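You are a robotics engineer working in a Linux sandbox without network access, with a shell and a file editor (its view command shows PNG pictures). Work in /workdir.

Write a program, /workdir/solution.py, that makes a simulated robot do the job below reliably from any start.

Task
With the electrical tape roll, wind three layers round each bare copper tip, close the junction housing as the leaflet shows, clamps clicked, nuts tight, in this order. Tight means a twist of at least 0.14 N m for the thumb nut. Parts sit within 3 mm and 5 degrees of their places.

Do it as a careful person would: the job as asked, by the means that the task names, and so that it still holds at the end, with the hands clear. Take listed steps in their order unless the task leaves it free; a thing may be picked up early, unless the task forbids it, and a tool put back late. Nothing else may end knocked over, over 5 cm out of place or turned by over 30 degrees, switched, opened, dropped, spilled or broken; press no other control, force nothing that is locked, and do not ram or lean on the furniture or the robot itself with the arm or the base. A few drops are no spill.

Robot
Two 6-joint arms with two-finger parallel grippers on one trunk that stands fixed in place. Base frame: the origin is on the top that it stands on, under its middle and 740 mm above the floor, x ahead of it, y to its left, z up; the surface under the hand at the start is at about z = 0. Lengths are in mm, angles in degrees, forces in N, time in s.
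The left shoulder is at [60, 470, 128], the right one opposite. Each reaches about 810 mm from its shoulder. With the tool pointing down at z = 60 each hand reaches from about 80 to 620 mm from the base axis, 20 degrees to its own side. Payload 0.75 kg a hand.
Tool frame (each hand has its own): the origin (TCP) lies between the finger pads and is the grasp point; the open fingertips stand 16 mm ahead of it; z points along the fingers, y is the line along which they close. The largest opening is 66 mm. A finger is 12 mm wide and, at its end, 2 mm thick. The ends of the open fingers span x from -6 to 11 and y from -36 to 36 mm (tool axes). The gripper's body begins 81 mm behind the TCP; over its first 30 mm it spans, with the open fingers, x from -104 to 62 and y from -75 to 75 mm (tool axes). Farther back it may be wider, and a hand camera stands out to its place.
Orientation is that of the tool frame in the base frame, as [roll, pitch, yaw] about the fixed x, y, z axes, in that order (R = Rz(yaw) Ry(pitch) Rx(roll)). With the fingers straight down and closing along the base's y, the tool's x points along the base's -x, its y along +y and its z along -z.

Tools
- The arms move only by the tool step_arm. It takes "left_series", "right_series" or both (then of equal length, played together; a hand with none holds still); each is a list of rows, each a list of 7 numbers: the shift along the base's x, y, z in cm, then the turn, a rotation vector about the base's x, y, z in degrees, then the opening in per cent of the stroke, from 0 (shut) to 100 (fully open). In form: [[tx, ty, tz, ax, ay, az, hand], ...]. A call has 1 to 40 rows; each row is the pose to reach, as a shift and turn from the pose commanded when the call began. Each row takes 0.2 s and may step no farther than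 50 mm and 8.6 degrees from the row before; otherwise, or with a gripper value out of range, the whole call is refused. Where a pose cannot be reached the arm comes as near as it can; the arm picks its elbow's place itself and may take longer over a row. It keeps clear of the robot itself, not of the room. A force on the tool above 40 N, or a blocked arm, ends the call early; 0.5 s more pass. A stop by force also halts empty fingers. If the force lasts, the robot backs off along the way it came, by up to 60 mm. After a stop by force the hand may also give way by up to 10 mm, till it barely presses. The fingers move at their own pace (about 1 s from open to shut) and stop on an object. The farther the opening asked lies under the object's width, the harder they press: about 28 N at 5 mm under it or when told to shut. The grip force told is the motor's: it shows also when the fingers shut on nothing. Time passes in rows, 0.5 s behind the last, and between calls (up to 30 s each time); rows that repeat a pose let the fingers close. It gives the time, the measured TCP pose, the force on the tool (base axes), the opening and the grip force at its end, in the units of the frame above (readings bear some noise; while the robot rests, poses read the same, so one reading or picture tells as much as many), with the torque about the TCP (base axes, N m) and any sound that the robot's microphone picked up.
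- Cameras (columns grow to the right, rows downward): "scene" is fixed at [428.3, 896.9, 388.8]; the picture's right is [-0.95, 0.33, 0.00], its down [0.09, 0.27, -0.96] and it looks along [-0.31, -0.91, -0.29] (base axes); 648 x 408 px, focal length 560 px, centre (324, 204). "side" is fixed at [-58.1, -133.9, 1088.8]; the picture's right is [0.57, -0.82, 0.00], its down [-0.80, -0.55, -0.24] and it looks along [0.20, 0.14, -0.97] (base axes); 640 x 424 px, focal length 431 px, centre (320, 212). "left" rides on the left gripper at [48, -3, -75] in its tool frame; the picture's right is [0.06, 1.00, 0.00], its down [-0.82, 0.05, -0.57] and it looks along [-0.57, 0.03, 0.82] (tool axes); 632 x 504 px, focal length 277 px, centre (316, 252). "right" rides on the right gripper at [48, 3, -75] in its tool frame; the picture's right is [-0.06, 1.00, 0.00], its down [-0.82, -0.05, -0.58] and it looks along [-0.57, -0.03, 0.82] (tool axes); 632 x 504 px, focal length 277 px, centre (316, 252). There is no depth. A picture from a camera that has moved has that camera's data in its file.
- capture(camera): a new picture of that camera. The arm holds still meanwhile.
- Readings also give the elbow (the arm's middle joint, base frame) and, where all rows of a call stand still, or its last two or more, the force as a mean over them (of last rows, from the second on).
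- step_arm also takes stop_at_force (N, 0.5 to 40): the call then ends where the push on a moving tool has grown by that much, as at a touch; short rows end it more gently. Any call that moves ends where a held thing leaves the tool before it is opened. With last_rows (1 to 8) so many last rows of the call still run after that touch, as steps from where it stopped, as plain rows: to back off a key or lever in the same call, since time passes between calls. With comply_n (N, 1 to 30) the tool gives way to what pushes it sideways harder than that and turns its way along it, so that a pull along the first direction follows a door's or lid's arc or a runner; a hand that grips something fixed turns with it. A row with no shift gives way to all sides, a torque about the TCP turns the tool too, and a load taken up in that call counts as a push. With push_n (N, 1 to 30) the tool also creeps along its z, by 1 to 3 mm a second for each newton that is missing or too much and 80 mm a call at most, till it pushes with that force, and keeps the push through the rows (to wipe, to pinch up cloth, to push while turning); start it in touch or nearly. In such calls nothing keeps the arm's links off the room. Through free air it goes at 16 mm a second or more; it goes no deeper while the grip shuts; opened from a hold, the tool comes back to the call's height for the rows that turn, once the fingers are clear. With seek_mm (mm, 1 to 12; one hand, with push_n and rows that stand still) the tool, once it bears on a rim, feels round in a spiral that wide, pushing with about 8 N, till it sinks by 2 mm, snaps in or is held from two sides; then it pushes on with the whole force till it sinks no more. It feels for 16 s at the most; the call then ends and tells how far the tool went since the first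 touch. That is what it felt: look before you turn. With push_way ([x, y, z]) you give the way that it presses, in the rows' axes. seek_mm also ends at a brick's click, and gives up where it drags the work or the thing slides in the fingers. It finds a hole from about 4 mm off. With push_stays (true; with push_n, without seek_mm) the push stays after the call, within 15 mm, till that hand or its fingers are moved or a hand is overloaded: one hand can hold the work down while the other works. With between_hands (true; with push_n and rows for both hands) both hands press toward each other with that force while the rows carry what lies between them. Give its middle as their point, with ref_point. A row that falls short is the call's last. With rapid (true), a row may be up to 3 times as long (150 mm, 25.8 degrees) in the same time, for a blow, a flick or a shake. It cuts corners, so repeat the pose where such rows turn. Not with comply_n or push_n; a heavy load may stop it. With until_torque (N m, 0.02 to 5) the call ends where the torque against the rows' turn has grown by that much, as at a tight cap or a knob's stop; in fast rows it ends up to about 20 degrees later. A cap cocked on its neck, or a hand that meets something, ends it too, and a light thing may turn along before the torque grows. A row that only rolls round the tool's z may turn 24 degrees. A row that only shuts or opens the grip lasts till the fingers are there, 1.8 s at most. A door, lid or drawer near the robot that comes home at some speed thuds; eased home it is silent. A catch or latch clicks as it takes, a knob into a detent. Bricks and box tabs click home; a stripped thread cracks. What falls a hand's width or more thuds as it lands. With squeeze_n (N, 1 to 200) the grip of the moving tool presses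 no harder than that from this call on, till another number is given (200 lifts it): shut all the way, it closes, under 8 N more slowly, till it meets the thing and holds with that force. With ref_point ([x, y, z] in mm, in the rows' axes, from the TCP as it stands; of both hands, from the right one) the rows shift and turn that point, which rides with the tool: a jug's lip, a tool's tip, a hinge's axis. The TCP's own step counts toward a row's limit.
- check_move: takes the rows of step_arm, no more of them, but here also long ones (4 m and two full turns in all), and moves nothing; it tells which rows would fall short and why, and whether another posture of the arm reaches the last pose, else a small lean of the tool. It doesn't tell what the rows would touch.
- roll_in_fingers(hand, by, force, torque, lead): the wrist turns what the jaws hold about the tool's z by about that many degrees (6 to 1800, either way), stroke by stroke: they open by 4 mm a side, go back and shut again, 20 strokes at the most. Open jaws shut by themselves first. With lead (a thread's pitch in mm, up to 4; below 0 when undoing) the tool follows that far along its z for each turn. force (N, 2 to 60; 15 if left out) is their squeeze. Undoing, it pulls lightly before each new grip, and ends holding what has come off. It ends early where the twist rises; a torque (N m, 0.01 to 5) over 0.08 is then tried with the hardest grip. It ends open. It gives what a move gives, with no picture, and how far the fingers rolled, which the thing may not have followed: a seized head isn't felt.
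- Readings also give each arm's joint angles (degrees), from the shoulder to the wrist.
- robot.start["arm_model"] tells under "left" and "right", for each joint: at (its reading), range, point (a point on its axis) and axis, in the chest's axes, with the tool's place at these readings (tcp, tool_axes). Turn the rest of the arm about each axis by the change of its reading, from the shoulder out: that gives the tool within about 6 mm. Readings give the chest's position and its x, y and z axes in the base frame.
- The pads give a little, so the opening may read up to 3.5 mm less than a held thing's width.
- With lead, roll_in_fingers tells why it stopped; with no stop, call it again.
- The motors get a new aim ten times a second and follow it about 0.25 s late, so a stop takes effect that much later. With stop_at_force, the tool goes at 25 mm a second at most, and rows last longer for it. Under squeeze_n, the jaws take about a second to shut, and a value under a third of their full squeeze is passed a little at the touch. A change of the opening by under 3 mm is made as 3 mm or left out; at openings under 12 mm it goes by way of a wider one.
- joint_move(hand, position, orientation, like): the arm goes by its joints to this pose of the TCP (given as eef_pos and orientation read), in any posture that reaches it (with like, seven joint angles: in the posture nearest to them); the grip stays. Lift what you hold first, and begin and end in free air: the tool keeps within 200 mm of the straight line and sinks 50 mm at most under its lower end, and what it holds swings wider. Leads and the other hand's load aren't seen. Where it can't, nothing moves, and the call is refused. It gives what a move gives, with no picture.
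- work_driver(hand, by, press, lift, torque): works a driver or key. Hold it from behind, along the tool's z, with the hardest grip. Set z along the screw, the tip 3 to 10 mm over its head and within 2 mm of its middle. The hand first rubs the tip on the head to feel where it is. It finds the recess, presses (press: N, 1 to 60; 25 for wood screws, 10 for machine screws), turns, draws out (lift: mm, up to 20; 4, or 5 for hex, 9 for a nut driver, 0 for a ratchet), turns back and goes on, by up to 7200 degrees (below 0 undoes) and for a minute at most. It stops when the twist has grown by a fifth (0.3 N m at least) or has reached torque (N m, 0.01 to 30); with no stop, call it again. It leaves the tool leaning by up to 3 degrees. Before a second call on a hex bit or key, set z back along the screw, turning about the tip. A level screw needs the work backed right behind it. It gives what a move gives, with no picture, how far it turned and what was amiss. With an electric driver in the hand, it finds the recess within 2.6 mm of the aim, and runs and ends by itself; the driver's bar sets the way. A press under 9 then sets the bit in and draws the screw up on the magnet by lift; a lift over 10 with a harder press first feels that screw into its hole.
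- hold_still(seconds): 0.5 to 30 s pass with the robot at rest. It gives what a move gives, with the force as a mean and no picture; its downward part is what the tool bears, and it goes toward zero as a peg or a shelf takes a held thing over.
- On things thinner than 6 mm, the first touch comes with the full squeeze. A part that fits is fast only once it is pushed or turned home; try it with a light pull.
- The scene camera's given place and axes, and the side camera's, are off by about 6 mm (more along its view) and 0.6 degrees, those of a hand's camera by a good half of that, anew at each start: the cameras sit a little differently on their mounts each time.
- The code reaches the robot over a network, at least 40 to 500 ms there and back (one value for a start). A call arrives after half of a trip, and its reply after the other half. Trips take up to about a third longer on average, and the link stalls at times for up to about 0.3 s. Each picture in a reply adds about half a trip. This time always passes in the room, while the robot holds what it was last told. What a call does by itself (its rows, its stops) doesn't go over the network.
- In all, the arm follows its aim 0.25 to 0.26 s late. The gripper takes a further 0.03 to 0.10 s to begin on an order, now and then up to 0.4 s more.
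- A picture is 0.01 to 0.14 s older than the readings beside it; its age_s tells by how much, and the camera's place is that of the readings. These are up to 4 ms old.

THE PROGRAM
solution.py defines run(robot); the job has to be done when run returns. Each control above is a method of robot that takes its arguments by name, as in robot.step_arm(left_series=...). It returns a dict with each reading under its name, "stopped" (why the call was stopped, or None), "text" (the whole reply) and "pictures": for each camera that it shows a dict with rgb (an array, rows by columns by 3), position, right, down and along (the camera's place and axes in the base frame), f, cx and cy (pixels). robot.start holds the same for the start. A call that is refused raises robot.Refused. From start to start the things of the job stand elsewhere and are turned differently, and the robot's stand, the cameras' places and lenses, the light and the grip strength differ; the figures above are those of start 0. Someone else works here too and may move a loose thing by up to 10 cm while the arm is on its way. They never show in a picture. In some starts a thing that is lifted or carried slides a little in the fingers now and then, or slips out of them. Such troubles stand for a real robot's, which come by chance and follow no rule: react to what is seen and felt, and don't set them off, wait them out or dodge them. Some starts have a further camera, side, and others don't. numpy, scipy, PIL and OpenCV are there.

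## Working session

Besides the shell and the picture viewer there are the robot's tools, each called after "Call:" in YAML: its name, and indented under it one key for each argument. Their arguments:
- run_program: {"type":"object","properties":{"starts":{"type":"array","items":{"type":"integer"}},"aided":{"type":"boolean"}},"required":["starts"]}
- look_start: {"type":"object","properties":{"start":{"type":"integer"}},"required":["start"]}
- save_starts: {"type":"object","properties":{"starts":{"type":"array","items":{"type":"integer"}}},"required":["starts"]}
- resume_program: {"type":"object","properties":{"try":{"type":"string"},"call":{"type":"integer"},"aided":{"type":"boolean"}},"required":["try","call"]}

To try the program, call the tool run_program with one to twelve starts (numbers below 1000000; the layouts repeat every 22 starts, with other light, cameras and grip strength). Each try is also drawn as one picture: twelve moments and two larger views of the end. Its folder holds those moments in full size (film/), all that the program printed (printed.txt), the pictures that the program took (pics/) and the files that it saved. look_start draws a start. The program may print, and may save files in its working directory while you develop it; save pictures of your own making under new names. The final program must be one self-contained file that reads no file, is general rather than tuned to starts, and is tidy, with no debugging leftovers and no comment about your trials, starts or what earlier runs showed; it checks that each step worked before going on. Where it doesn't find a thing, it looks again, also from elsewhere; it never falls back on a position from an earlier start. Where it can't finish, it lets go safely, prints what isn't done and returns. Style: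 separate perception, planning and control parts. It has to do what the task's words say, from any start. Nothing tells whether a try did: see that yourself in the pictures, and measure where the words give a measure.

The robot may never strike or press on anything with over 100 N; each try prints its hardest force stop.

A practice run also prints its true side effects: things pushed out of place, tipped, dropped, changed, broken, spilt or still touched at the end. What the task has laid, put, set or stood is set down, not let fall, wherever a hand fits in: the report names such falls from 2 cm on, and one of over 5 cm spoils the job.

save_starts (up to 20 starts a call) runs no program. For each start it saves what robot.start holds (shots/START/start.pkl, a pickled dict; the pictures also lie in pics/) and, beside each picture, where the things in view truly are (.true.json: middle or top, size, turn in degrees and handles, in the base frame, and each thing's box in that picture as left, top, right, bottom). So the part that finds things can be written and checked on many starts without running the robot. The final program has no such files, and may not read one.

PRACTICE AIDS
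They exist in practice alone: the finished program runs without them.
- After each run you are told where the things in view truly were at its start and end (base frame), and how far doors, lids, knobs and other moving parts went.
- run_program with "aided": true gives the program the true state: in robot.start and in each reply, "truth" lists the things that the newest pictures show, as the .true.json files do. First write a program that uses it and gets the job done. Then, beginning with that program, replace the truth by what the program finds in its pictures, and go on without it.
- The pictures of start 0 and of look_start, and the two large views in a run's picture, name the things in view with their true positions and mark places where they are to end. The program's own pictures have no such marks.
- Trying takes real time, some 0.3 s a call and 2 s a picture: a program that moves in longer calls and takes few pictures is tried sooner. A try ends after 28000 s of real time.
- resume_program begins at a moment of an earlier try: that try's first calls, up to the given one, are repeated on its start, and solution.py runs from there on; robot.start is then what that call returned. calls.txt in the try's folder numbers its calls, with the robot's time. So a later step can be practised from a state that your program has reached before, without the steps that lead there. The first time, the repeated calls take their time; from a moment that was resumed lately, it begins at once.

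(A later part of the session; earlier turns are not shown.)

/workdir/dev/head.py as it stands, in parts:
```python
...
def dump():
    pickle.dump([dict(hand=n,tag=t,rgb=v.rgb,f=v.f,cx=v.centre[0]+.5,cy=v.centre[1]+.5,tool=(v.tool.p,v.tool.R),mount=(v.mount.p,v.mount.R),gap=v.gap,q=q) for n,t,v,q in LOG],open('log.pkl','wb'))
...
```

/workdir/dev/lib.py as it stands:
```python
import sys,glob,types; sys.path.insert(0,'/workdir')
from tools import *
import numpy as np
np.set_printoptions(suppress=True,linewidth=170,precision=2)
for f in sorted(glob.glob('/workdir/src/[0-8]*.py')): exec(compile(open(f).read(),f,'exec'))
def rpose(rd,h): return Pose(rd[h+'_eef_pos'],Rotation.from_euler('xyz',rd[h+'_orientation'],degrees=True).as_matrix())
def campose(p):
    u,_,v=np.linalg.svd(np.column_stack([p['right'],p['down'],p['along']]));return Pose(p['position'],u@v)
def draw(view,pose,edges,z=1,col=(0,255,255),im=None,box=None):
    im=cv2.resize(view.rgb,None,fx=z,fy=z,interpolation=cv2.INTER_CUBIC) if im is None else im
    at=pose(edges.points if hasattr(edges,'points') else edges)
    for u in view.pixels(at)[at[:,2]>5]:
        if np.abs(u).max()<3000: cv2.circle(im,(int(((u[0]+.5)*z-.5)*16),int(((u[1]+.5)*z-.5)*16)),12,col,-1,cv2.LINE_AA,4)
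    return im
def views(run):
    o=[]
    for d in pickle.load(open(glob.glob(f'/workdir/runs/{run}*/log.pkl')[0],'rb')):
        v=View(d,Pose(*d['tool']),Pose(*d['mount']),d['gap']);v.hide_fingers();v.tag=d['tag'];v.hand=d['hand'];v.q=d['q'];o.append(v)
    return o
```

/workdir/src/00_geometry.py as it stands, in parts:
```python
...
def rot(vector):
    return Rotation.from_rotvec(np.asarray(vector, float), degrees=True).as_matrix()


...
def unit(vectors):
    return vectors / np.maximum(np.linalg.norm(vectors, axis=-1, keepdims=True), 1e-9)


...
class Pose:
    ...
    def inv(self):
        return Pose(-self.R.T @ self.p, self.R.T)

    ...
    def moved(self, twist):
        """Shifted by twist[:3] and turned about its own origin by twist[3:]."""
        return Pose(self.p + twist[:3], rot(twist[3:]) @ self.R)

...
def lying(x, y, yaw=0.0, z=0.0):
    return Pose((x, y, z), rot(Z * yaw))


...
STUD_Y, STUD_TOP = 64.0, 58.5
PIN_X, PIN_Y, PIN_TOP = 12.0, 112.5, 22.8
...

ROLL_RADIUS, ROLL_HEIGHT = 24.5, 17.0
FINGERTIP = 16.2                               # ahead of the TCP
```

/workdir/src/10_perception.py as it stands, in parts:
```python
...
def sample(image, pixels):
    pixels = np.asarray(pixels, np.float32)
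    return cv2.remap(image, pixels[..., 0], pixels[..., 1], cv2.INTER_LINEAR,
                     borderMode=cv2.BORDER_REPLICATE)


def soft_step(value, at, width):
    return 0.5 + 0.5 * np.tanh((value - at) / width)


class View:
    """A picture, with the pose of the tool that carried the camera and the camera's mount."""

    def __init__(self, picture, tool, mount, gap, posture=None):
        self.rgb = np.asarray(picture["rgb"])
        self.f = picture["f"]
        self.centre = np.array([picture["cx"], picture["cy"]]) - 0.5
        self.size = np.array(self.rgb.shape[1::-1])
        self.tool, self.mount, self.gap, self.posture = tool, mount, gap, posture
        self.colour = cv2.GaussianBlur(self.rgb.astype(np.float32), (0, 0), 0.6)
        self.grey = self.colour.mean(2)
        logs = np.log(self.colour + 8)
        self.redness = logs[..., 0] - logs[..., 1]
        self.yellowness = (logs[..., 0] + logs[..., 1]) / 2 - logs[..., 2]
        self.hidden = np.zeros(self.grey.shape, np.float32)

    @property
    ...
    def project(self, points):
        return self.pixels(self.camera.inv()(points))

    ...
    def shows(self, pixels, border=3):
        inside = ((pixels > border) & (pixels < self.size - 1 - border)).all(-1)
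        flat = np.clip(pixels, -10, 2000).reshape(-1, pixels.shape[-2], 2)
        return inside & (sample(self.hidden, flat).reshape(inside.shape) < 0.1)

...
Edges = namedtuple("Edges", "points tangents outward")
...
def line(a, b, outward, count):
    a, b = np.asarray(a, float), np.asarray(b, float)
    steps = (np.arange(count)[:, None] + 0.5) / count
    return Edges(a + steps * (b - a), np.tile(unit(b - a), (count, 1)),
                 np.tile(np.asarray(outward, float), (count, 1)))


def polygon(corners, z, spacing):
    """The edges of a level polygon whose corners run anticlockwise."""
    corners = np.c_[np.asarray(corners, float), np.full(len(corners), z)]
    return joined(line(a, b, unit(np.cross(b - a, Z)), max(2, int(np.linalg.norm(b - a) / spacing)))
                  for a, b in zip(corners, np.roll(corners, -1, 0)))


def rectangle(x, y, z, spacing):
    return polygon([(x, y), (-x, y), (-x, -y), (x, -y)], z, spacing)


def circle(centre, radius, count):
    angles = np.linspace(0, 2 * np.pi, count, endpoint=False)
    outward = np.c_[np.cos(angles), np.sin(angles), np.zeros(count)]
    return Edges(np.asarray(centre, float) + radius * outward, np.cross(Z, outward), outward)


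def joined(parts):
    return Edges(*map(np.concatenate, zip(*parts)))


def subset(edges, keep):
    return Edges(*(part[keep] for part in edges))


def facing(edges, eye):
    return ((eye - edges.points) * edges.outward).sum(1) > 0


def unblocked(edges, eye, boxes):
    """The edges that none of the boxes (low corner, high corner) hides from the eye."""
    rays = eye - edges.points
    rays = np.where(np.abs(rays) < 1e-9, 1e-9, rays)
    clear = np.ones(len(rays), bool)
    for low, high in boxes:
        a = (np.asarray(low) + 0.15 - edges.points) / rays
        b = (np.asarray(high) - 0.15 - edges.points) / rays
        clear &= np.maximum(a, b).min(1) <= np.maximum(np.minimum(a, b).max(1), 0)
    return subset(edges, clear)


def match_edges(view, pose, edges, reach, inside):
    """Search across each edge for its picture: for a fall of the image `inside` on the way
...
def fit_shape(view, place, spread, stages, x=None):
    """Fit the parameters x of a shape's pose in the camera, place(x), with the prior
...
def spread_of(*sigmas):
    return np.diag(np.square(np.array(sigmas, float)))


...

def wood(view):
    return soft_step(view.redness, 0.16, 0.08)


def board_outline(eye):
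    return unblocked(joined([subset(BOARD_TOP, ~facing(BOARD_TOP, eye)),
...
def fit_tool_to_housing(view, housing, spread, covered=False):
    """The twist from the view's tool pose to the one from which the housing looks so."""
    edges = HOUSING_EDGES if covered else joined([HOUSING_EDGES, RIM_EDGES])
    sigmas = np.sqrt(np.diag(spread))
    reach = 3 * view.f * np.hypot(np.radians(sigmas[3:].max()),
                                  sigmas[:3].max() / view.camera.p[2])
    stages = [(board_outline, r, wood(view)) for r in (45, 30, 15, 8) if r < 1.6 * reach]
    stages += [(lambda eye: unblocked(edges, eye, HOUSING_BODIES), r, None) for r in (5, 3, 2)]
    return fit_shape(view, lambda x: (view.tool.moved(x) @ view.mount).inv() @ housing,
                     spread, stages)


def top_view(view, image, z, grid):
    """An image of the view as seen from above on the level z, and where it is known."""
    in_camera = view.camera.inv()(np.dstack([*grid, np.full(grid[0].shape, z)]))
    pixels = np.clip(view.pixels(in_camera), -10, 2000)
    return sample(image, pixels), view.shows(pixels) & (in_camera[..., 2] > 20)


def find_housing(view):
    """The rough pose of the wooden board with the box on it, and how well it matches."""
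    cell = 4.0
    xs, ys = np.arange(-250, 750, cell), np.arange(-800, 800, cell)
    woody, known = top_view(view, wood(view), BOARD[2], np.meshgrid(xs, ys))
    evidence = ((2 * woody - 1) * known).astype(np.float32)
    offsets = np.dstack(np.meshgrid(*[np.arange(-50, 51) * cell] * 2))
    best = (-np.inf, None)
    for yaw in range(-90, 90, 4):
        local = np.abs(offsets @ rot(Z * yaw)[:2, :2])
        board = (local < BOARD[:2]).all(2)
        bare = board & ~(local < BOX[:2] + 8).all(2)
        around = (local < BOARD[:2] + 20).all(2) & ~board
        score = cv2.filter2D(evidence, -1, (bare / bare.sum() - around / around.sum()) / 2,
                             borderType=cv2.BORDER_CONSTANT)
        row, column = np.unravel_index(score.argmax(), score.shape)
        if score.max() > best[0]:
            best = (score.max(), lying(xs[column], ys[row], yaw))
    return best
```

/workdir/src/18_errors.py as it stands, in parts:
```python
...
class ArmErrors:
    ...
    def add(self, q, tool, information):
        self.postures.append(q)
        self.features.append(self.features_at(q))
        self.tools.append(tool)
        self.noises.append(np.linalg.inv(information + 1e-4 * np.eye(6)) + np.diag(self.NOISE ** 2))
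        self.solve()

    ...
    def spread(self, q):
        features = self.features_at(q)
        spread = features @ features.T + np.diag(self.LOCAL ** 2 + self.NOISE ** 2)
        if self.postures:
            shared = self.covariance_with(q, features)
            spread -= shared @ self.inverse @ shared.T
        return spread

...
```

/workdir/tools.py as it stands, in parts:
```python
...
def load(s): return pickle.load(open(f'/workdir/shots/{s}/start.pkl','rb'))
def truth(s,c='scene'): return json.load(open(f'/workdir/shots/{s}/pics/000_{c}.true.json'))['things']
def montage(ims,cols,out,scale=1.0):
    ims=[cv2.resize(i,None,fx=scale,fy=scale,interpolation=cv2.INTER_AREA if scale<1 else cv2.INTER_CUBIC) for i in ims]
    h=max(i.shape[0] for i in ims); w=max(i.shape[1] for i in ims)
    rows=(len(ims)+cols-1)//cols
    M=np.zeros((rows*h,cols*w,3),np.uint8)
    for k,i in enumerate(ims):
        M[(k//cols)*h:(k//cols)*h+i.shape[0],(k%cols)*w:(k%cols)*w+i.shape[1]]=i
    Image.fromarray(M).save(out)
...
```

Call:
run_program:
  starts: [22,23,24]
  aided: true

```text
start 22: the program ran to its end; ended at 167 s after 89 calls; force stops 0; side effects: none; picture: runs/007_start22/film.png
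truly, at the start (base frame, mm): electrical tape roll middle [120.0, -220.0, 9.0], turned 107.0 degrees; junction housing middle [180.0, 0.0, 29.0], turned -90.0 degrees; junction cover middle [214.0, 310.0, 10.0], turned -105.0 degrees; lead clamp middle [79.0, 167.0, 8.0], turned 93.0 degrees; thumb nut middle [306.0, 19.0, 8.0], turned -46.0 degrees; lead clamp middle [93.0, 289.0, 8.0], turned 99.0 degrees; thumb nut middle [56.0, -273.0, 8.0], turned -149.0 degrees; blue twisted joint middle [194.0, -45.0, 62.0], turned to 0.0 degrees (shut 0.0, open 90.0); jointed plug lead middle [311.0, 281.0, 5.0]; leaflet middle [497.0, 123.0, 133.0], turned -90.0 degrees; red twisted joint middle [166.0, 45.0, 62.0], turned to 0.0 degrees (shut 0.0, open 90.0); taping card middle [525.0, -235.0, 133.0], turned -88.0 degrees; dead lead plug middle [361.0, 490.0, 8.0], turned -175.0 degrees
truly, at the end (base frame, mm): electrical tape roll middle [120.0, -220.0, 9.0], turned 107.0 degrees; junction housing middle [180.0, 0.0, 29.0], turned -90.0 degrees; junction cover middle [214.0, 310.0, 10.0], turned -105.0 degrees; lead clamp middle [79.0, 167.0, 8.0], turned 93.0 degrees; thumb nut middle [306.0, 19.0, 8.0], turned -46.0 degrees; lead clamp middle [93.0, 289.0, 8.0], turned 99.0 degrees; thumb nut middle [56.0, -273.0, 8.0], turned -149.0 degrees; jointed plug lead middle [311.0, 281.0, 5.0]; dead lead plug middle [361.0, 490.0, 8.0], turned -175.0 degrees; red twisted joint middle [166.0, 45.0, 62.0], turned to 0.0 degrees (shut 0.0, open 90.0); blue twisted joint middle [194.0, -45.0, 62.0], turned to 0.0 degrees (shut 0.0, open 90.0); taping card middle [525.0, -235.0, 133.0], turned -88.0 degrees; leaflet middle [497.0, 123.0, 133.0], turned -90.0 degrees
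truly, parts that move: blue twisted joint turns from 0 (shut) to 90 (open) degrees: 0 at the start, 0 to 0 on the way, 0 at the end; red twisted joint turns from 0 (shut) to 90 (open) degrees: 0 at the start, 0 to 0 on the way, 0 at the end
z0 [array([340.3, 243.2, 232.2]), array([344.9, -65.3, 229.6])]
left [-0.7 -3.8 -1.8  0.2 -0.4 -0.1] 0.91 right [-5.5  0.6  8.6  0.2 -0.4  0.2] 1.0 H 0.53 [174. -16.   0.] 2.0
[1, 1, 1, 1, 1, 1] last [-1.8  2.7 -3.7  0.1  0.2 -0. ] [1, 1, 1, 1, 1, 1, 1] last [-0.3  0.4 -1.9  0.4 -0.1  0.1] H [177.8   7.    0. ] 1.6 [180.0, 0.0, 29.0]

start 23: the program ran to its end; ended at 179 s after 85 calls; force stops 0; side effects: none; picture: runs/007_start23/film.png
truly, at the start (base frame, mm): electrical tape roll middle [109.0, -307.0, 9.0], turned -142.0 degrees; junction housing middle [180.0, 0.0, 29.0], turned -90.0 degrees; junction cover middle [185.0, 294.0, 10.0], turned 111.0 degrees; lead clamp middle [56.0, 201.0, 8.0], turned 59.0 degrees; thumb nut middle [175.0, -215.0, 8.0], turned -124.0 degrees; lead clamp middle [85.0, 328.0, 8.0], turned -19.0 degrees; thumb nut middle [55.0, -162.0, 8.0], turned 9.0 degrees; blue twisted joint middle [194.0, -45.0, 62.0], turned to 0.0 degrees (shut 0.0, open 90.0); leaflet middle [510.0, 165.0, 133.0], turned -85.0 degrees; jointed plug lead middle [310.0, 281.0, 5.0]; red twisted joint middle [166.0, 45.0, 62.0], turned to 0.0 degrees (shut 0.0, open 90.0); taping card middle [510.0, -246.0, 133.0], turned -87.0 degrees; dead lead plug middle [361.0, 490.0, 8.0], turned -175.0 degrees
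truly, at the end (base frame, mm): electrical tape roll middle [109.0, -307.0, 9.0], turned -142.0 degrees; junction housing middle [180.0, 0.0, 29.0], turned -90.0 degrees; junction cover middle [185.0, 294.0, 10.0], turned 111.0 degrees; lead clamp middle [56.0, 201.0, 8.0], turned 59.0 degrees; thumb nut middle [175.0, -215.0, 8.0], turned -124.0 degrees; lead clamp middle [85.0, 328.0, 8.0], turned -19.0 degrees; thumb nut middle [55.0, -162.0, 8.0], turned 9.0 degrees; jointed plug lead middle [310.0, 281.0, 5.0]; dead lead plug middle [361.0, 490.0, 8.0], turned -175.0 degrees; taping card middle [510.0, -246.0, 133.0], turned -87.0 degrees; blue twisted joint middle [194.0, -45.0, 62.0], turned to 0.0 degrees (shut 0.0, open 90.0); red twisted joint middle [166.0, 45.0, 62.0], turned to 0.0 degrees (shut 0.0, open 90.0); leaflet middle [510.0, 165.0, 133.0], turned -85.0 degrees
truly, parts that move: blue twisted joint turns from 0 (shut) to 90 (open) degrees: 0 at the start, 0 to 0 on the way, 0 at the end; red twisted joint turns from 0 (shut) to 90 (open) degrees: 0 at the start, 0 to 0 on the way, 0 at the end
z0 [array([308.1, 172.5, 232. ]), array([277.4, -74.7, 260.8])]
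left [-1.7 -2.2 -2.  -0.1 -0.   0.1] 0.86 right [ 4.3 -0.8 -4.1  0.2 -0.1  0.3] 0.91 H 0.49 [190. -12.   0.] 2.0
[1, 1, 1, 1, 1, 1, 1] last [-2.3  1.9 -4.3 -0.1  0.2 -0.2] [1, 1, 1, 1, 1, 1, 1] last [ 0.1  0.5 -2.3  0.4 -0.1  0.1] H [174.8   1.9   0. ] 0.8 [180.0, 0.0, 29.0]

start 24: the program ran to its end; ended at 145 s after 86 calls; force stops 0; side effects: none; picture: runs/007_start24/film.png
truly, at the start (base frame, mm): electrical tape roll middle [296.0, -309.0, 9.0], turned 47.0 degrees; junction housing middle [180.0, -100.0, 29.0], turned -90.0 degrees; junction cover middle [209.0, 224.0, 10.0], turned -76.0 degrees; lead clamp middle [24.0, 184.0, 8.0], turned 144.0 degrees; thumb nut middle [147.0, -317.0, 8.0], turned -156.0 degrees; lead clamp middle [92.0, 273.0, 8.0], turned 11.0 degrees; thumb nut middle [51.0, -204.0, 8.0], turned 160.0 degrees; blue twisted joint middle [194.0, -145.0, 62.0], turned to 0.0 degrees (shut 0.0, open 90.0); red twisted joint middle [166.0, -55.0, 62.0], turned to 0.0 degrees (shut 0.0, open 90.0); jointed plug lead middle [310.0, 181.0, 5.0]; leaflet middle [532.0, 22.0, 133.0], turned -90.0 degrees; taping card middle [517.0, -335.0, 133.0], turned -96.0 degrees; dead lead plug middle [361.0, 390.0, 8.0], turned -175.0 degrees
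truly, at the end (base frame, mm): electrical tape roll middle [296.0, -309.0, 9.0], turned 47.0 degrees; junction housing middle [180.0, -100.0, 29.0], turned -90.0 degrees; junction cover middle [209.0, 224.0, 10.0], turned -76.0 degrees; lead clamp middle [24.0, 184.0, 8.0], turned 144.0 degrees; thumb nut middle [147.0, -317.0, 8.0], turned -156.0 degrees; lead clamp middle [92.0, 273.0, 8.0], turned 11.0 degrees; thumb nut middle [51.0, -204.0, 8.0], turned 160.0 degrees; dead lead plug middle [361.0, 390.0, 8.0], turned -175.0 degrees; blue twisted joint middle [194.0, -145.0, 62.0], turned to 0.0 degrees (shut 0.0, open 90.0); jointed plug lead middle [310.0, 181.0, 5.0]; taping card middle [517.0, -335.0, 133.0], turned -96.0 degrees; red twisted joint middle [166.0, -55.0, 62.0], turned to 0.0 degrees (shut 0.0, open 90.0)
truly, parts that move: blue twisted joint turns from 0 (shut) to 90 (open) degrees: 0 at the start, 0 to 0 on the way, 0 at the end; red twisted joint turns from 0 (shut) to 90 (open) degrees: 0 at the start, 0 to 0 on the way, 0 at the end
z0 [array([280.4,  67.1, 276.2]), array([ 283. , -212.1,  300.7])]
left [-2.4  1.7 -2.6  0.2  0.1 -0.3] 0.87 right [ 4.4  1.7 -2.7 -0.1 -0.2  0.2] 0.91 H 0.4 [174. -96.   0.] 2.0
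[1, 1, 1, 1, 1] last [-2.   2.2 -3.8  0.3 -0.4 -0.1] [1, 1, 1, 1, 1, 1] last [ 1.8  1.  -0.6  0.5  0.2  0.3] H [174.6 -98.6   0. ] 0.8 [180.0, -100.0, 29.0]
```

```bash
cd /workdir; cat > /tmp/a.py <<'E'
exec(open('/workdir/dev/lib.py').read())
V=views('007_start24');print([v.tag[:5] for v in V])
def tint(v):
    im=v.rgb.copy();e=cv2.morphologyEx((v.hidden>0).astype(np.uint8),cv2.MORPH_GRADIENT,np.ones((3,3)))>0;im[e]=(0,255,255);return im
montage([tint(v) for v in V[:12]],4,'pics/m1.png',.6)
E
python /tmp/a.py
```

```text
['surve', 'surve', 'surve', 'surve', 'surve', 'surve', 'surve', 'surve', 'surve', 'surve', 'surve', 'surve', 'cal', 'cal', 'cal', 'cal', 'cal', 'cal', 'cal', 'cal', 'cal', 'cal', 'junct', 'lead ', 'lead ', 'elect', 'thumb', 'thumb']
```

View /workdir/pics/m1.png

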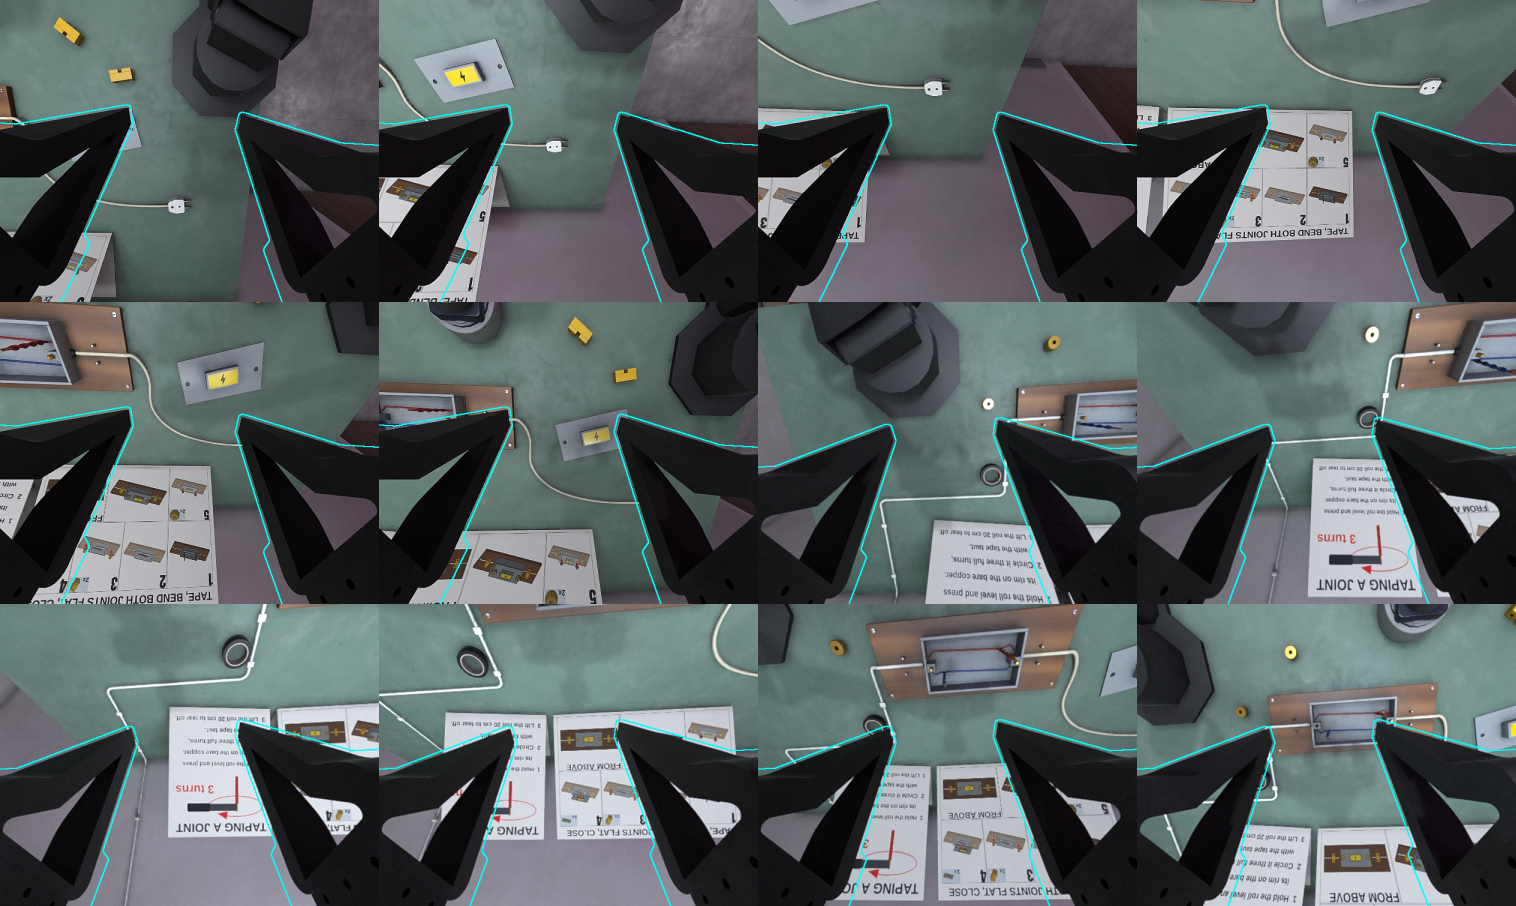

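```bash
cd /workdir; python - <<'E'
def sub(f,a,b):
    s=open(f).read(); assert a in s,(f,a); open(f,'w').write(s.replace(a,b,1))
P='src/10_perception.py'
sub(P,'''        self.colour = cv2.GaussianBlur(self.rgb.astype(np.float32), (0, 0), 0.6)
        self.grey = self.colour.mean(2)
        logs = np.log(self.colour + 8)
        self.redness = logs[..., 0] - logs[..., 1]
        self.yellowness = (logs[..., 0] + logs[..., 1]) / 2 - logs[..., 2]
''','''        colour = cv2.GaussianBlur(self.rgb.astype(np.float32), (0, 0), 0.6)
        self.colour = colour * (self.TABLE / table_colour(colour)).astype(np.float32)
        self.grey = self.colour.mean(2)
        logs = np.log(self.colour + 8)
        self.redness = logs[..., 0] - logs[..., 1]
        self.yellowness = (logs[..., 0] + logs[..., 1]) / 2 - logs[..., 2]
''')
sub(P,'''class View:
    """A picture, with the pose of the tool that carried the camera and the camera's mount."""
''','''def table_colour(colour):
    """The colour of the green table top: that of the greenest part of the picture."""
    pixels = cv2.blur(colour, (5, 5))[::4, ::4].reshape(-1, 3)
    pixels = pixels[pixels.mean(1) > 0.5 * np.percentile(pixels.mean(1), 80)]
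    logs = np.log(pixels + 8)
    greenness = logs[:, 1] - 0.7 * logs[:, 0] - 0.3 * logs[:, 2]
    return np.median(pixels[greenness > np.percentile(greenness, 95) - 0.06], axis=0)


class View:
    """A picture, with the pose of the tool that carried the camera and the camera's mount.
    Its colours are balanced on the table top."""

    TABLE = np.array([98.0, 122.0, 108.0])
''')
E
cat > /tmp/a.py <<'E'
exec(open('/workdir/dev/lib.py').read())
import matplotlib_missing if False else None
E
cat > /tmp/a.py <<'E'
exec(open('/workdir/dev/lib.py').read())
ims=[]
for r in(22,23,24):
    V=views(f'007_start{r}')
    print(r,np.array([table_colour(v.rgb.astype(np.float32)) for v in V[::3]]).astype(int).tolist())
    for i in (4,7,10,-1):
        v=V[i];c=np.clip(v.colour,0,255).astype(np.uint8)[:230]
        a=cv2.applyColorMap(np.clip((v.redness+.4)*255,0,255).astype(np.uint8),cv2.COLORMAP_JET)[:230,:,::-1]
        b=cv2.applyColorMap(np.clip((v.yellowness+.4)*127,0,255).astype(np.uint8),cv2.COLORMAP_JET)[:230,:,::-1]
        if (r,i) in((22,4),(22,10),(23,7),(23,-1),(24,4),(24,7),(24,-1)): ims+=[c,a,b]
montage(ims,3,'pics/m1.png',.75)
E
python /tmp/a.py
```

```text
22 [[109, 122, 103], [101, 114, 96], [95, 108, 93], [95, 110, 93], [103, 117, 98], [106, 120, 101], [91, 105, 90], [105, 120, 103], [95, 107, 91], [87, 99, 85]]
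23 [[89, 102, 94], [97, 112, 103], [101, 119, 112], [94, 112, 105], [94, 109, 100], [94, 110, 101], [101, 120, 112], [101, 120, 112], [88, 102, 94], [77, 91, 85]]
24 [[96, 115, 109], [95, 114, 109], [95, 117, 113], [112, 139, 133], [95, 116, 110], [108, 131, 124], [97, 120, 116], [115, 142, 138], [101, 122, 116], [88, 107, 105]]
```

View /workdir/pics/m1.png

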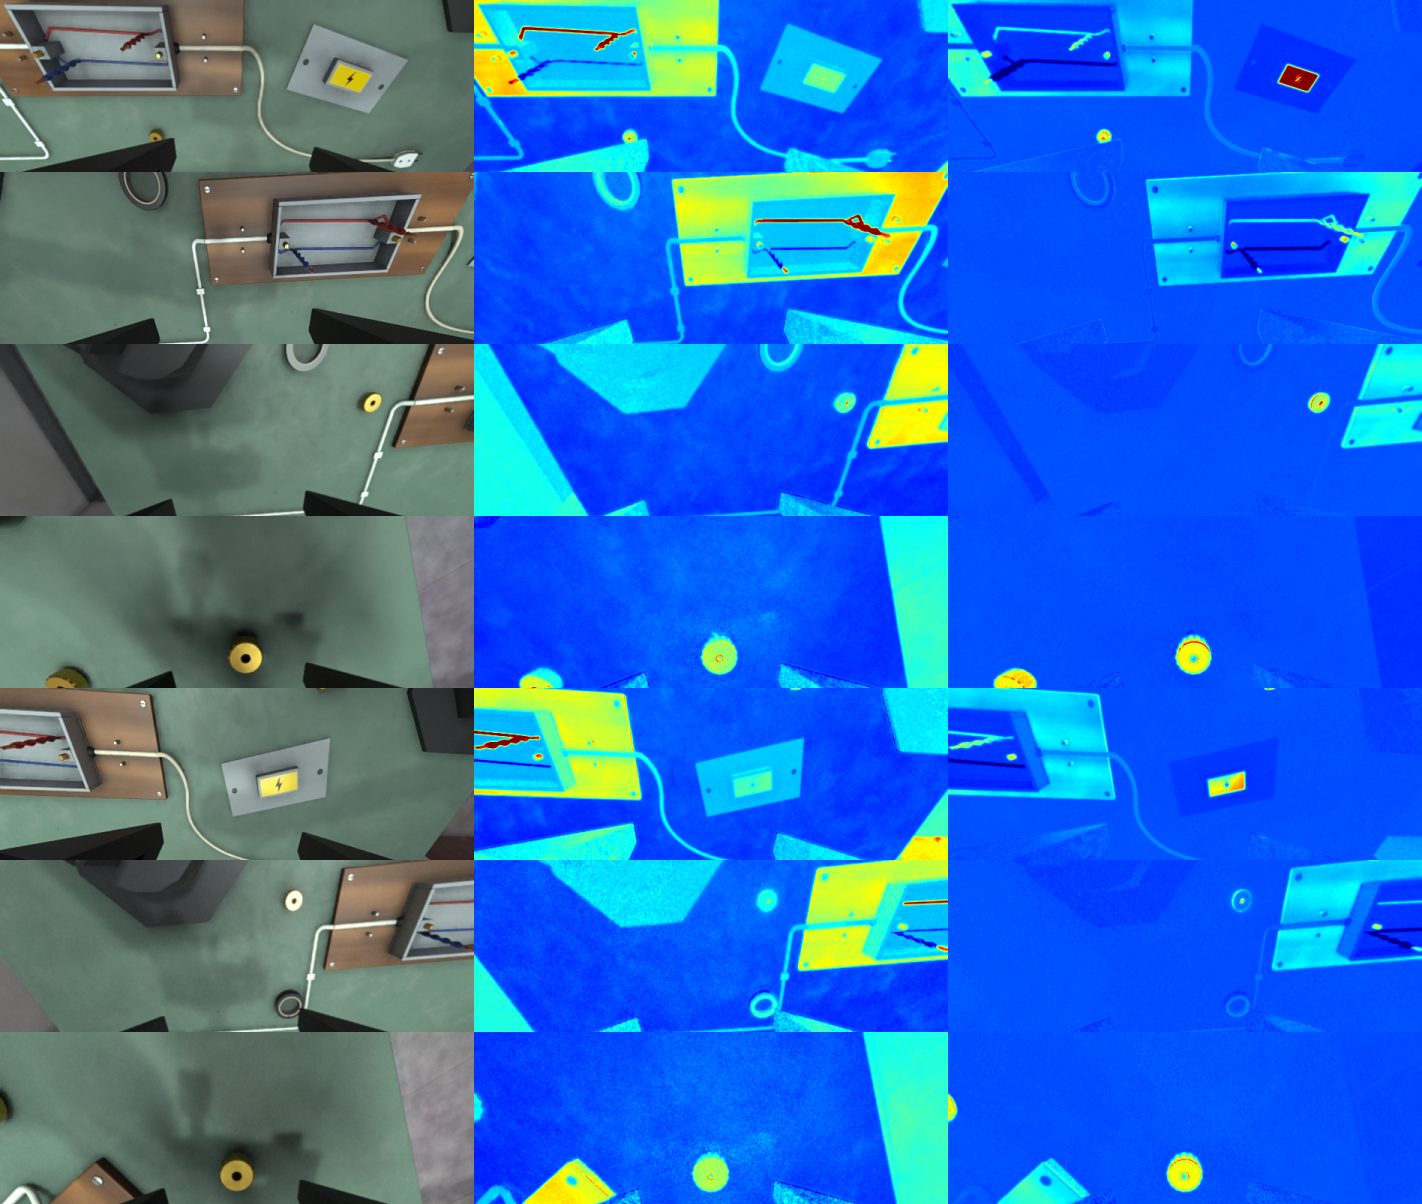

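```bash
cd /workdir; python - <<'E'
def sub(f,a,b):
    s=open(f).read(); assert a in s,(f,a); open(f,'w').write(s.replace(a,b,1))
P='src/10_perception.py'
sub(P,'''        self.redness = logs[..., 0] - logs[..., 1]
        self.yellowness = (logs[..., 0] + logs[..., 1]) / 2 - logs[..., 2]
''','''        self.redness = logs[..., 0] - logs[..., 1]
        yellowness = (logs[..., 0] + logs[..., 1]) / 2 - logs[..., 2]
        self.yellow = soft_step(yellowness - 1.3 * np.maximum(self.redness, 0), 0.36, 0.15)
        self.brown = soft_step(self.redness, 0.05, 0.06)
        self.not_table = soft_step(self.redness, -0.115, 0.035)
''')
sub(P,'''def wood(view):
    return soft_step(view.redness, 0.16, 0.08)


''','')
sub(P,"(board_outline, r, wood(view))","(board_outline, r, view.brown)")
sub(P,"top_view(view, wood(view),","top_view(view, view.brown,")
sub(P,'''def unblocked(edges, eye, boxes):
    """The edges that none of the boxes (low corner, high corner) hides from the eye."""
    rays = eye - edges.points
    rays = np.where(np.abs(rays) < 1e-9, 1e-9, rays)
    clear = np.ones(len(rays), bool)
    for low, high in boxes:
        a = (np.asarray(low) + 0.15 - edges.points) / rays
        b = (np.asarray(high) - 0.15 - edges.points) / rays
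        clear &= np.maximum(a, b).min(1) <= np.maximum(np.minimum(a, b).max(1), 0)
    return subset(edges, clear)
''','''def hits(points, eye, boxes, since):
    """Whether the lines from the points (0) to the eye (1) meet a box beyond `since`."""
    rays = eye - points
    rays = np.where(np.abs(rays) < 1e-9, 1e-9, rays)
    hit = np.zeros(len(rays), bool)
    for low, high in boxes:
        a, b = (np.add(low, 0.1) - points) / rays, (np.subtract(high, 0.1) - points) / rays
        hit |= np.maximum(a, b).min(1) > np.maximum(np.minimum(a, b).max(1), since)
    return hit


def unblocked(edges, eye, boxes):
    """The edges that none of the boxes (low corner, high corner) hides from the eye."""
    return subset(edges, ~hits(edges.points, eye, boxes, 0))


def silhouette(edges, eye, boxes):
    """Those of the boxes' edges that have the background on one side."""
    aside = unit(np.cross(edges.tangents, eye - edges.points))
    one, other = (hits(edges.points + k * aside, eye, boxes, -np.inf) for k in (0.5, -0.5))
    return subset(edges._replace(outward=np.where(one[:, None], -aside, aside)), one != other)


def prism(corners, low, high, spacing):
    return joined([polygon(corners, low, spacing), polygon(corners, high, spacing)]
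                  + [line((*each, low), (*each, high), unit(np.array([*each, 0.0])),
                          max(2, int((high - low) / spacing))) for each in corners])


def drum_outline(radius, half_height, eye):
    near, far = np.sign(eye[2]) * half_height * Z, -np.sign(eye[2]) * half_height * Z
    top, foot = circle(near, radius, 60), circle(far, radius, 60)
    return joined([subset(top, ~facing(top, eye)), subset(foot, facing(foot, eye))])


def placed(pose, edges):
    return Edges(pose(edges.points), edges.tangents @ pose.R.T, edges.outward @ pose.R.T)
''')
sub('src/00_geometry.py','ROLL_RADIUS, ROLL_HEIGHT = 24.5, 17.0\n','')
E
cat > src/14_parts.py <<'E'


# ---- The loose parts. A part's frame lies in its middle, with z up as it is fitted.

class Roll:
    name, half = "tape roll", np.array([24.5, 24.5, 8.5])
    turns = range(0, 360, 15)
    CORE = (16.5, 18.0)

    def outline(self, eye):
        return drum_outline(self.half[0], self.half[2], eye)

    def core(self, eye):
        inner, outer = (circle(np.sign(eye[2]) * self.half[2] * Z, r, 60) for r in self.CORE)
        return joined([inner._replace(outward=-inner.outward), outer])

    def stages(self, view, reaches, held):
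        solid = np.maximum(view.not_table, soft_step(-view.grey, -30, 8))
        rough = (self.core, 2.5 * view.redness) if held else (self.outline, solid)
        return ([(rough[0], reach, rough[1]) for reach in reaches]
                + [(self.core, 3, 2.5 * view.redness)]
                + [(lambda eye: joined([self.core(eye), self.outline(eye)]), 2, None)])


class Nut:
    name, half = "thumb nut", np.array([10.7, 10.7, 8.0])
    turns = range(0, 360, 15)
    FACE, BORE = 10.0, 3.0

    def outline(self, eye):
        return drum_outline(self.half[0], self.half[2] - 0.5, eye)

    def face(self, eye):
        top = np.sign(eye[2]) * self.half[2] * Z
        bore = circle(top, self.BORE, 30)
        return joined([circle(top, self.FACE, 50), bore._replace(outward=-bore.outward)])

    def stages(self, view, reaches, held):
        metal = np.maximum(view.yellow, soft_step(view.grey, 215, 15))
        return ([(self.outline, reach, metal) for reach in reaches]
                + [(self.face, reach, view.grey / 100) for reach in (3, 2)])


class Clamp:
    name, half = "lead clamp", np.array([20.0, 8.0, 10.0])
    turns = (0, 180)
    GROOVE, HOLE = (3.6, -3.4), 2.9
    BODIES = [((-20, -8, GROOVE[1] - 1), (-GROOVE[0], 8, 10)), ((-20, -8, GROOVE[1]), (20, 8, 10)),
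              ((-20, -8, -10), (-GROOVE[0], 8, 0)), ((GROOVE[0], -8, -10), (20, 8, 0))]
    EDGES = placed(Pose(R=rot(90 * X)), prism(
        [(20, 10), (-20, 10), (-20, -10), (-GROOVE[0], -10), (-GROOVE[0], GROOVE[1]), GROOVE,
         (GROOVE[0], -10), (20, -10)], -8, 8, 1.3))

    def outline(self, eye):
        return silhouette(self.EDGES, eye, self.BODIES)

    def details(self, eye):
        holes = [circle((x, 0, 10 * np.sign(eye[2])), self.HOLE, 16) for x in (-PIN_X, PIN_X)]
        return joined([unblocked(self.EDGES, eye, self.BODIES)]
                      + (holes if abs(unit(eye)[2]) > 0.5 else []))

    def stages(self, view, reaches, held):
        return ([(self.outline, reach, view.yellow) for reach in reaches]
                + [(self.details, 2, None)])


class Cover:
    name, half = "cover", np.array([40.0, 75.0, 10.0])
    turns = (0, 180)
    PLATE, HANDLE, LABEL, HOLE = 2.5, (15.0, 28.0), (12.0, 25.0), 4.0
    BODIES = [(-half, (40, 75, PLATE - 10)), ((-HANDLE[0], -HANDLE[1], -10), (*HANDLE, 10))]
    TOP, FOOT = rectangle(40, 75, PLATE - 10, 2.5), rectangle(40, 75, -10, 2.5)

    def label(self, eye):
        return rectangle(*self.LABEL, 10, 1.5)

    def outline(self, eye):
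        return unblocked(joined([subset(self.TOP, ~facing(self.TOP, eye)),
                                 subset(self.FOOT, facing(self.FOOT, eye))]), eye, self.BODIES[1:])

    def details(self, eye):
        holes = [circle((0, y, self.PLATE - 10), self.HOLE, 16) for y in (-STUD_Y, STUD_Y)]
        return unblocked(joined([self.label(eye), self.TOP, *holes]), eye, self.BODIES[1:])

    def stages(self, view, reaches, held):
        return ([(self.label, reach, view.yellow) for reach in reaches]
                + [(self.outline, reach, view.not_table) for reach in (() if held else (10, 5))]
                + [(self.details, reach, None) for reach in (3, 2)])


ROLL, NUT, CLAMP, COVER = Roll(), Nut(), Clamp(), Cover()


def fit_part(view, kind, guess, spread, held=False):
    """The pose of a part near the guess, and the fit. `spread` is the guess's covariance."""
    camera = view.camera.inv()
    slack = 2.5 * view.f * np.sqrt(spread.diagonal()[:3].max()) / np.linalg.norm(camera(guess.p))
    reaches = [r for r in (28, 18, 10, 6, 4) if r < max(1.5 * slack, 6.5)]
    fit = fit_shape(view, lambda x: camera @ guess.moved(x), spread,
                    kind.stages(view, reaches, held))
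    return guess.moved(fit.x), fit
E
cat > /tmp/a.py <<'E'
exec(open('/workdir/dev/lib.py').read())
K={'electrical tape roll':ROLL,'thumb nut':NUT,'lead clamp':CLAMP,'junction cover':COVER}
def rectify(v,P,zz,w,h,s):
    xs,ys=np.meshgrid(np.arange(-w,w,1/s),np.arange(-h,h,1/s));im=sample(v.colour,v.project(P(np.dstack([xs,ys,0*xs+zz]))))
    im=(255*np.clip(im/255,0,1)**.7).astype(np.uint8);t=5 if w<40 else 10
    for k in range(-(w//t)*t,w,t): x=int((k+w)*s);cv2.line(im,(x,int(h*s)-4),(x,int(h*s)+4),(0,255,255))
    for k in range(-(h//t)*t,h,t): y=int((k+h)*s);cv2.line(im,(int(w*s)-4,y),(int(w*s)+4,y),(0,255,255))
    return im
ims=[];FIT=[]
for r in(22,23,24):
    V=views(f'007_start{r}');TR,Hp,Hy=pickle.load(open(f'runs/007_start{r}/truth.pkl','rb'))
    hc=[t for t in TR if t['name']=='junction housing'][0]['centre'];W=lying(*Hp[:2],Hy)@lying(*hc[:2]).inv()
    for v in V[22:]:
        k=K[v.tag];t=min([t for t in TR if t['name']==v.tag],key=lambda t:np.linalg.norm(np.array(t['centre'])-v.tool.p))
        G=[W@Pose(t['centre'],rot(Z*(t['yaw']+d))@(rot(X*90) if k is CLAMP else np.eye(3))) for d in((0,90,180,270) if k in(CLAMP,COVER) else (0,))]
        P,f,g=max([(*fit_part(v,k,g,spread_of(5,5,4,1,1,5)),g) for g in G],key=lambda a:a[1].count)
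        print(r,k.name,f.x,'%.2f'%f.support,f.count,np.sqrt(np.diag(np.linalg.inv(f.information+np.diag([0,0,0,1,1,.04]))))[:3])
        FIT.append((r,v,k,P))
        if r>22 and k is not COVER: ims.append(rectify(v,P@Pose(R=rot(-X*90*np.sign(P.R[2,1]))) if k is CLAMP else P,8 if k is not ROLL else 8.5,26,26,5))
        if k is COVER and r>22: cv=rectify(v,P,10,40,40,3.25);ims.append(cv)
montage(ims,4,'pics/m1.png')
pickle.dump([(r,views,k.name,(P.p,P.R)) for r,v,k,P in FIT for views in[[i for i in range(40)][0]]],open('/tmp/fit.pkl','wb'))
def offs(v,P,E,ins=None,reach=3):
    pose=v.camera.inv()@P;seen,found,px,ac=match_edges(v,pose,E,reach,ins)
    a=v.pixels(pose(E.points));b=v.pixels(pose(E.points+.1*E.outward));d=((px-a)*ac).sum(1)/((b-a)*ac).sum(1)*.1
    return round(float(np.median(d[found])),2) if found.sum()>4 else None
for r,v,k,P in FIT:
    eye=P.inv()(v.camera.p)
    if k is ROLL: c=k.core(eye);print('roll',offs(v,P,subset(c,np.arange(120)<60),v.grey/100),offs(v,P,subset(c,np.arange(120)>=60),v.grey/100),offs(v,P,k.outline(eye)))
    if k is NUT: c=k.face(eye);print('nut',offs(v,P,subset(c,np.arange(80)<50),v.grey/100),offs(v,P,subset(c,np.arange(80)>=50),v.grey/100),offs(v,P,k.outline(eye),v.yellow))
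    if k is COVER:
        l=k.label(eye);o=k.TOP
        print('cover',[offs(v,P,subset(E,np.abs(E.outward[:,i])>.5),ins,5) for E,ins in((l,v.yellow),(o,None)) for i in(0,1)],[offs(v,P,circle((0,y,k.PLATE-10),4,24)) for y in(-64,64)])
    if k is CLAMP:
        o=k.outline(eye);p=np.abs(o.points);print('clamp',[offs(v,P,subset(o,m)) if m.sum()>3 else None for m in(p[:,0]>19.9,p[:,2]>9.9,np.abs(p[:,0]-3.6)<.01,np.abs(o.points[:,2]+3.4)<.01)])
E
python /tmp/a.py
```

```text
22 cover [-1.7  -1.96  1.78 -1.   -0.29  0.63] 0.88 245 [0.06 0.13 0.18]
22 lead clamp [ 4.32  1.94  1.69 -0.39 -0.53  0.52] 0.90 176 [0.07 0.09 0.34]
22 thumb nut [ 0.29 -1.55  0.02 -0.17  0.03 -0.  ] 0.88 70 [0.44 0.22 1.  ]
22 lead clamp [ 4.38  2.14 -1.11 -0.53  0.09 -0.1 ] 0.92 160 [0.08 0.09 0.36]
22 tape roll [-0.59  0.   -0.46  1.45 -1.18  0.3 ] 0.54 98 [0.1  0.11 0.3 ]
22 thumb nut [-1.12 -0.47  2.41  0.12  0.03 -0.  ] 1.00 80 [0.26 0.31 0.74]
23 cover [-0.72  0.1   1.38 -0.07 -0.16 -0.31] 0.89 237 [0.06 0.11 0.23]
23 lead clamp [ 2.89 -0.76 -1.31 -3.38 -1.22 -0.2 ] 0.72 141 [0.1  0.14 0.42]
23 lead clamp [ 2.    0.92 -2.4  -1.73 -0.49 -0.1 ] 0.71 155 [0.06 0.18 0.45]
23 tape roll [-1.12 -0.68  0.05  1.58 -0.16  0.09] 0.59 106 [0.1  0.13 0.32]
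23 thumb nut [-1.14 -0.36  3.12  0.1  -0.05  0.  ] 1.00 80 [0.25 0.38 0.85]
23 thumb nut [-1.31  0.73  3.76  0.06 -0.11  0.  ] 1.00 80 [0.24 0.39 0.87]
24 cover [-0.22  1.63  1.22 -0.77 -0.13  0.33] 0.88 237 [0.05 0.13 0.19]
24 lead clamp [ 1.91  1.46 -1.2  -0.43  0.01 -0.53] 0.93 181 [0.06 0.09 0.34]
24 lead clamp [ 1.72  1.83 -1.56 -0.12  0.7  -0.4 ] 0.96 209 [0.05 0.1  0.36]
24 tape roll [-1.6  -0.91  2.26  1.59  0.44 -0.44] 0.54 97 [0.12 0.14 0.34]
24 thumb nut [-1.94 -0.36  3.37  0.13 -0.02  0.  ] 1.00 80 [0.25 0.37 0.85]
24 thumb nut [ 0.03  0.73  3.53  0.02 -0.13 -0.  ] 1.00 80 [0.26 0.37 0.84]
cover [-0.54, 0.24, -0.17, 0.1] [-0.22, -0.04]
clamp [0.03, -0.07, -0.08, None]
nut -0.02 -0.2 -0.1
clamp [0.08, -0.05, -0.21, None]
roll -0.86 0.76 -0.05
nut -0.02 -0.22 0.04
cover [-0.33, 0.2, -0.06, 0.03] [-0.6, -0.28]
clamp [-0.21, -0.15, -0.1, None]
clamp [-0.08, 0.02, 0.01, None]
roll -0.74 0.92 -0.05
nut 0.01 0.0 0.05
nut 0.01 -0.02 0.12
cover [-0.46, 0.46, -0.14, 0.07] [-0.11, 0.03]
clamp [0.01, -0.05, -0.04, None]
clamp [0.02, -0.05, -0.05, 0.01]
roll -0.22 0.27 -0.8
nut 0.02 0.01 0.06
nut 0.01 -0.01 0.02
```

View /workdir/pics/m1.png

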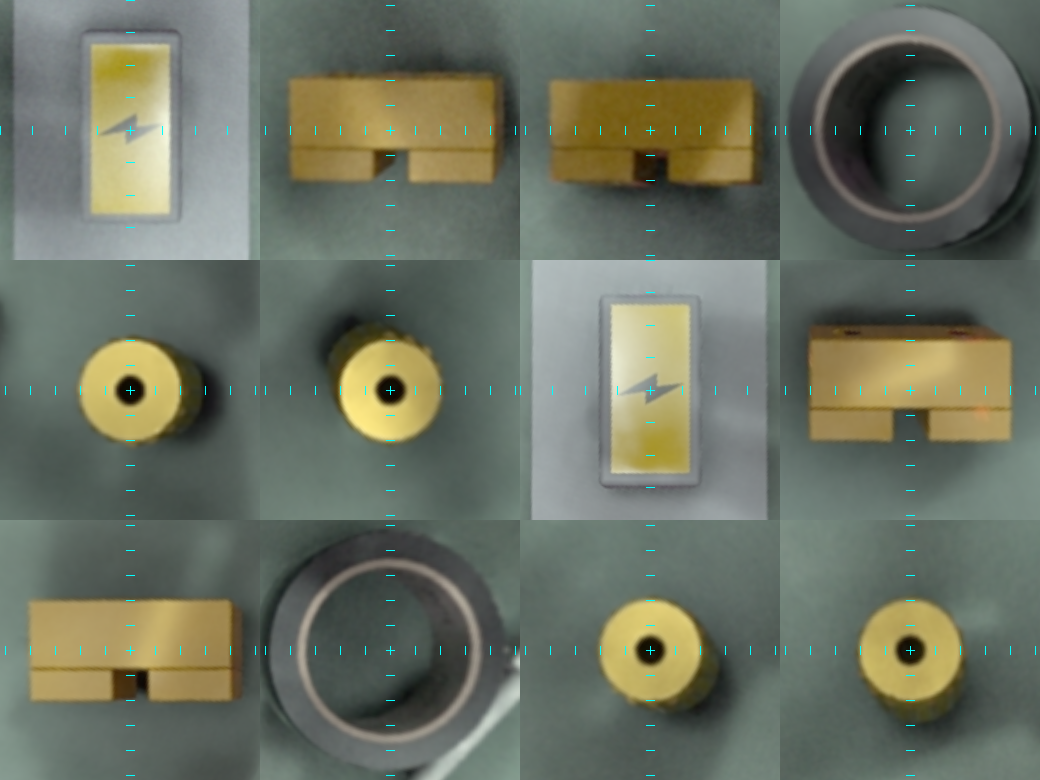

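```bash
cd /workdir; cat > dev/dims.py <<'E'
from scipy.optimize import least_squares
def fitdims(items,shape,th,sig,vis,reaches=(5,3,2,2),psig=(4,4,2.5,.7,.7,4)):
    "items: [(view,pose)], shape(th)->Edges, vis(edges,eye)->mask"
    th=np.array(th,float);th0=th.copy();x=np.zeros((len(items),6));n=len(th)
    for reach in reaches:
        E=shape(th);M=[]
        for (v,P),d in zip(items,x):
            pose=v.camera.inv()@P.moved(d);s,f,px,ac=match_edges(v,pose,E,reach,None);f&=vis(E,pose.inv().p);M.append((f,px[f],ac[f]))
        def res(z):
            E=shape(z[:n]);d=z[n:].reshape(-1,6)
            return np.concatenate([((v.pixels((v.camera.inv()@P.moved(dd))(E.points[f]))-px)*ac).sum(1) for (v,P),dd,(f,px,ac) in zip(items,d,M)]+[(d/psig).ravel()*.3,(z[:n]-th0)/sig*.3])
        z=least_squares(res,np.r_[th,x.ravel()],loss='cauchy',f_scale=.4,max_nfev=15).x;th=z[:n];x=z[n:].reshape(-1,6)
    print('dims',th,'res',np.median(np.abs(res(z))).round(2),'mean dz',x[:,2].mean().round(2));return th,x
E
cat > /tmp/a.py <<'E'
exec(open('/workdir/dev/lib.py').read());exec(open('/workdir/dev/dims.py').read())
K={'electrical tape roll':ROLL,'thumb nut':NUT,'lead clamp':CLAMP,'junction cover':COVER}
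I={k:[] for k in K.values()}
for r in(22,23,24):
    V=views(f'007_start{r}');TR,Hp,Hy=pickle.load(open(f'runs/007_start{r}/truth.pkl','rb'))
    hc=[t for t in TR if t['name']=='junction housing'][0]['centre'];W=lying(*Hp[:2],Hy)@lying(*hc[:2]).inv()
    for v in V[:12]+V[22:]:
      for t in {t['name']+str(np.round(np.array(t['centre'])/20)):t for t in TR}.values():
        if t['name'] not in K: continue
        k=K[t['name']];c=W(t['centre'])
        if not v.shows(v.project(c[None])[None],30)[0,0] or np.linalg.norm(c-v.camera.p)>(420 if k is COVER else 200): continue
        G=[W@Pose(t['centre'],rot(Z*(t['yaw']+d))@(rot(X*90) if k is CLAMP else np.eye(3))) for d in((0,90,180,270) if k in(CLAMP,COVER) else (0,))]
        P,f,g=max([(*fit_part(v,k,g,spread_of(5,5,3,1,1,5)),g) for g in G],key=lambda a:a[1].count)
        if f.support>.5: I[k].append((v,Pose([*P.p[:2],c[2]],rot(Z*P.yaw)@(rot(X*90) if k is CLAMP else np.eye(3)))))
print({k.name:len(i) for k,i in I.items()})
def cov(t): return joined([rectangle(t[0],t[1],t[2],1e9)._replace() if 0 else joined(line(a,b,unit(np.cross(np.subtract(b,a),Z)),20) for x,y,z in[q] for a,b in(((x,y,z),(-x,y,z)),((-x,y,z),(-x,-y,z)),((-x,-y,z),(x,-y,z)),((x,-y,z),(x,y,z)))) for q in((t[0],t[1],t[2]),(t[3],75,t[4]-10),(t[3],75,-10))]+[circle((0,y,t[4]-10),t[5],16) for y in(-t[6],t[6])])
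fitdims(I[COVER],cov,[12,26,10,40,2.5,4,64],[2,2,2,1,2,1,1],lambda E,eye:((E.points[:,2]>-9.9)|facing(E,eye))&~hits(E.points,eye,COVER.BODIES[1:],0)|(E.points[:,2]>5))
fitdims(I[ROLL],lambda t:joined([circle(Z*8.5,t[0],60),circle(Z*8.5,t[1],60),circle(Z*8.5,24.5,60),circle(-Z*8.5,24.5,60)]),[17.3,18.8],[1,1],lambda E,eye:(np.arange(240)<120)|((E.points[:,2]>0)!=facing(E,eye)),reaches=(2,1.5,1.5))
fitdims(I[NUT],lambda t:joined([circle(Z*8,t[0],60),circle(Z*8,t[1],30)]),[10.2,3],[1,1],lambda E,eye:np.ones(90,bool),psig=(4,4,.5,.7,.7,4))
E
python /tmp/a.py
```

```text
{'tape roll': 4, 'thumb nut': 7, 'lead clamp': 7, 'cover': 12}
dims [12.06 26.06  6.53 39.79  0.08  3.86 64.  ] res 0.05 mean dz 5.69
dims [17.35 18.89] res 0.13 mean dz -0.43
dims [10.29  3.12] res 0.08 mean dz 0.01
```

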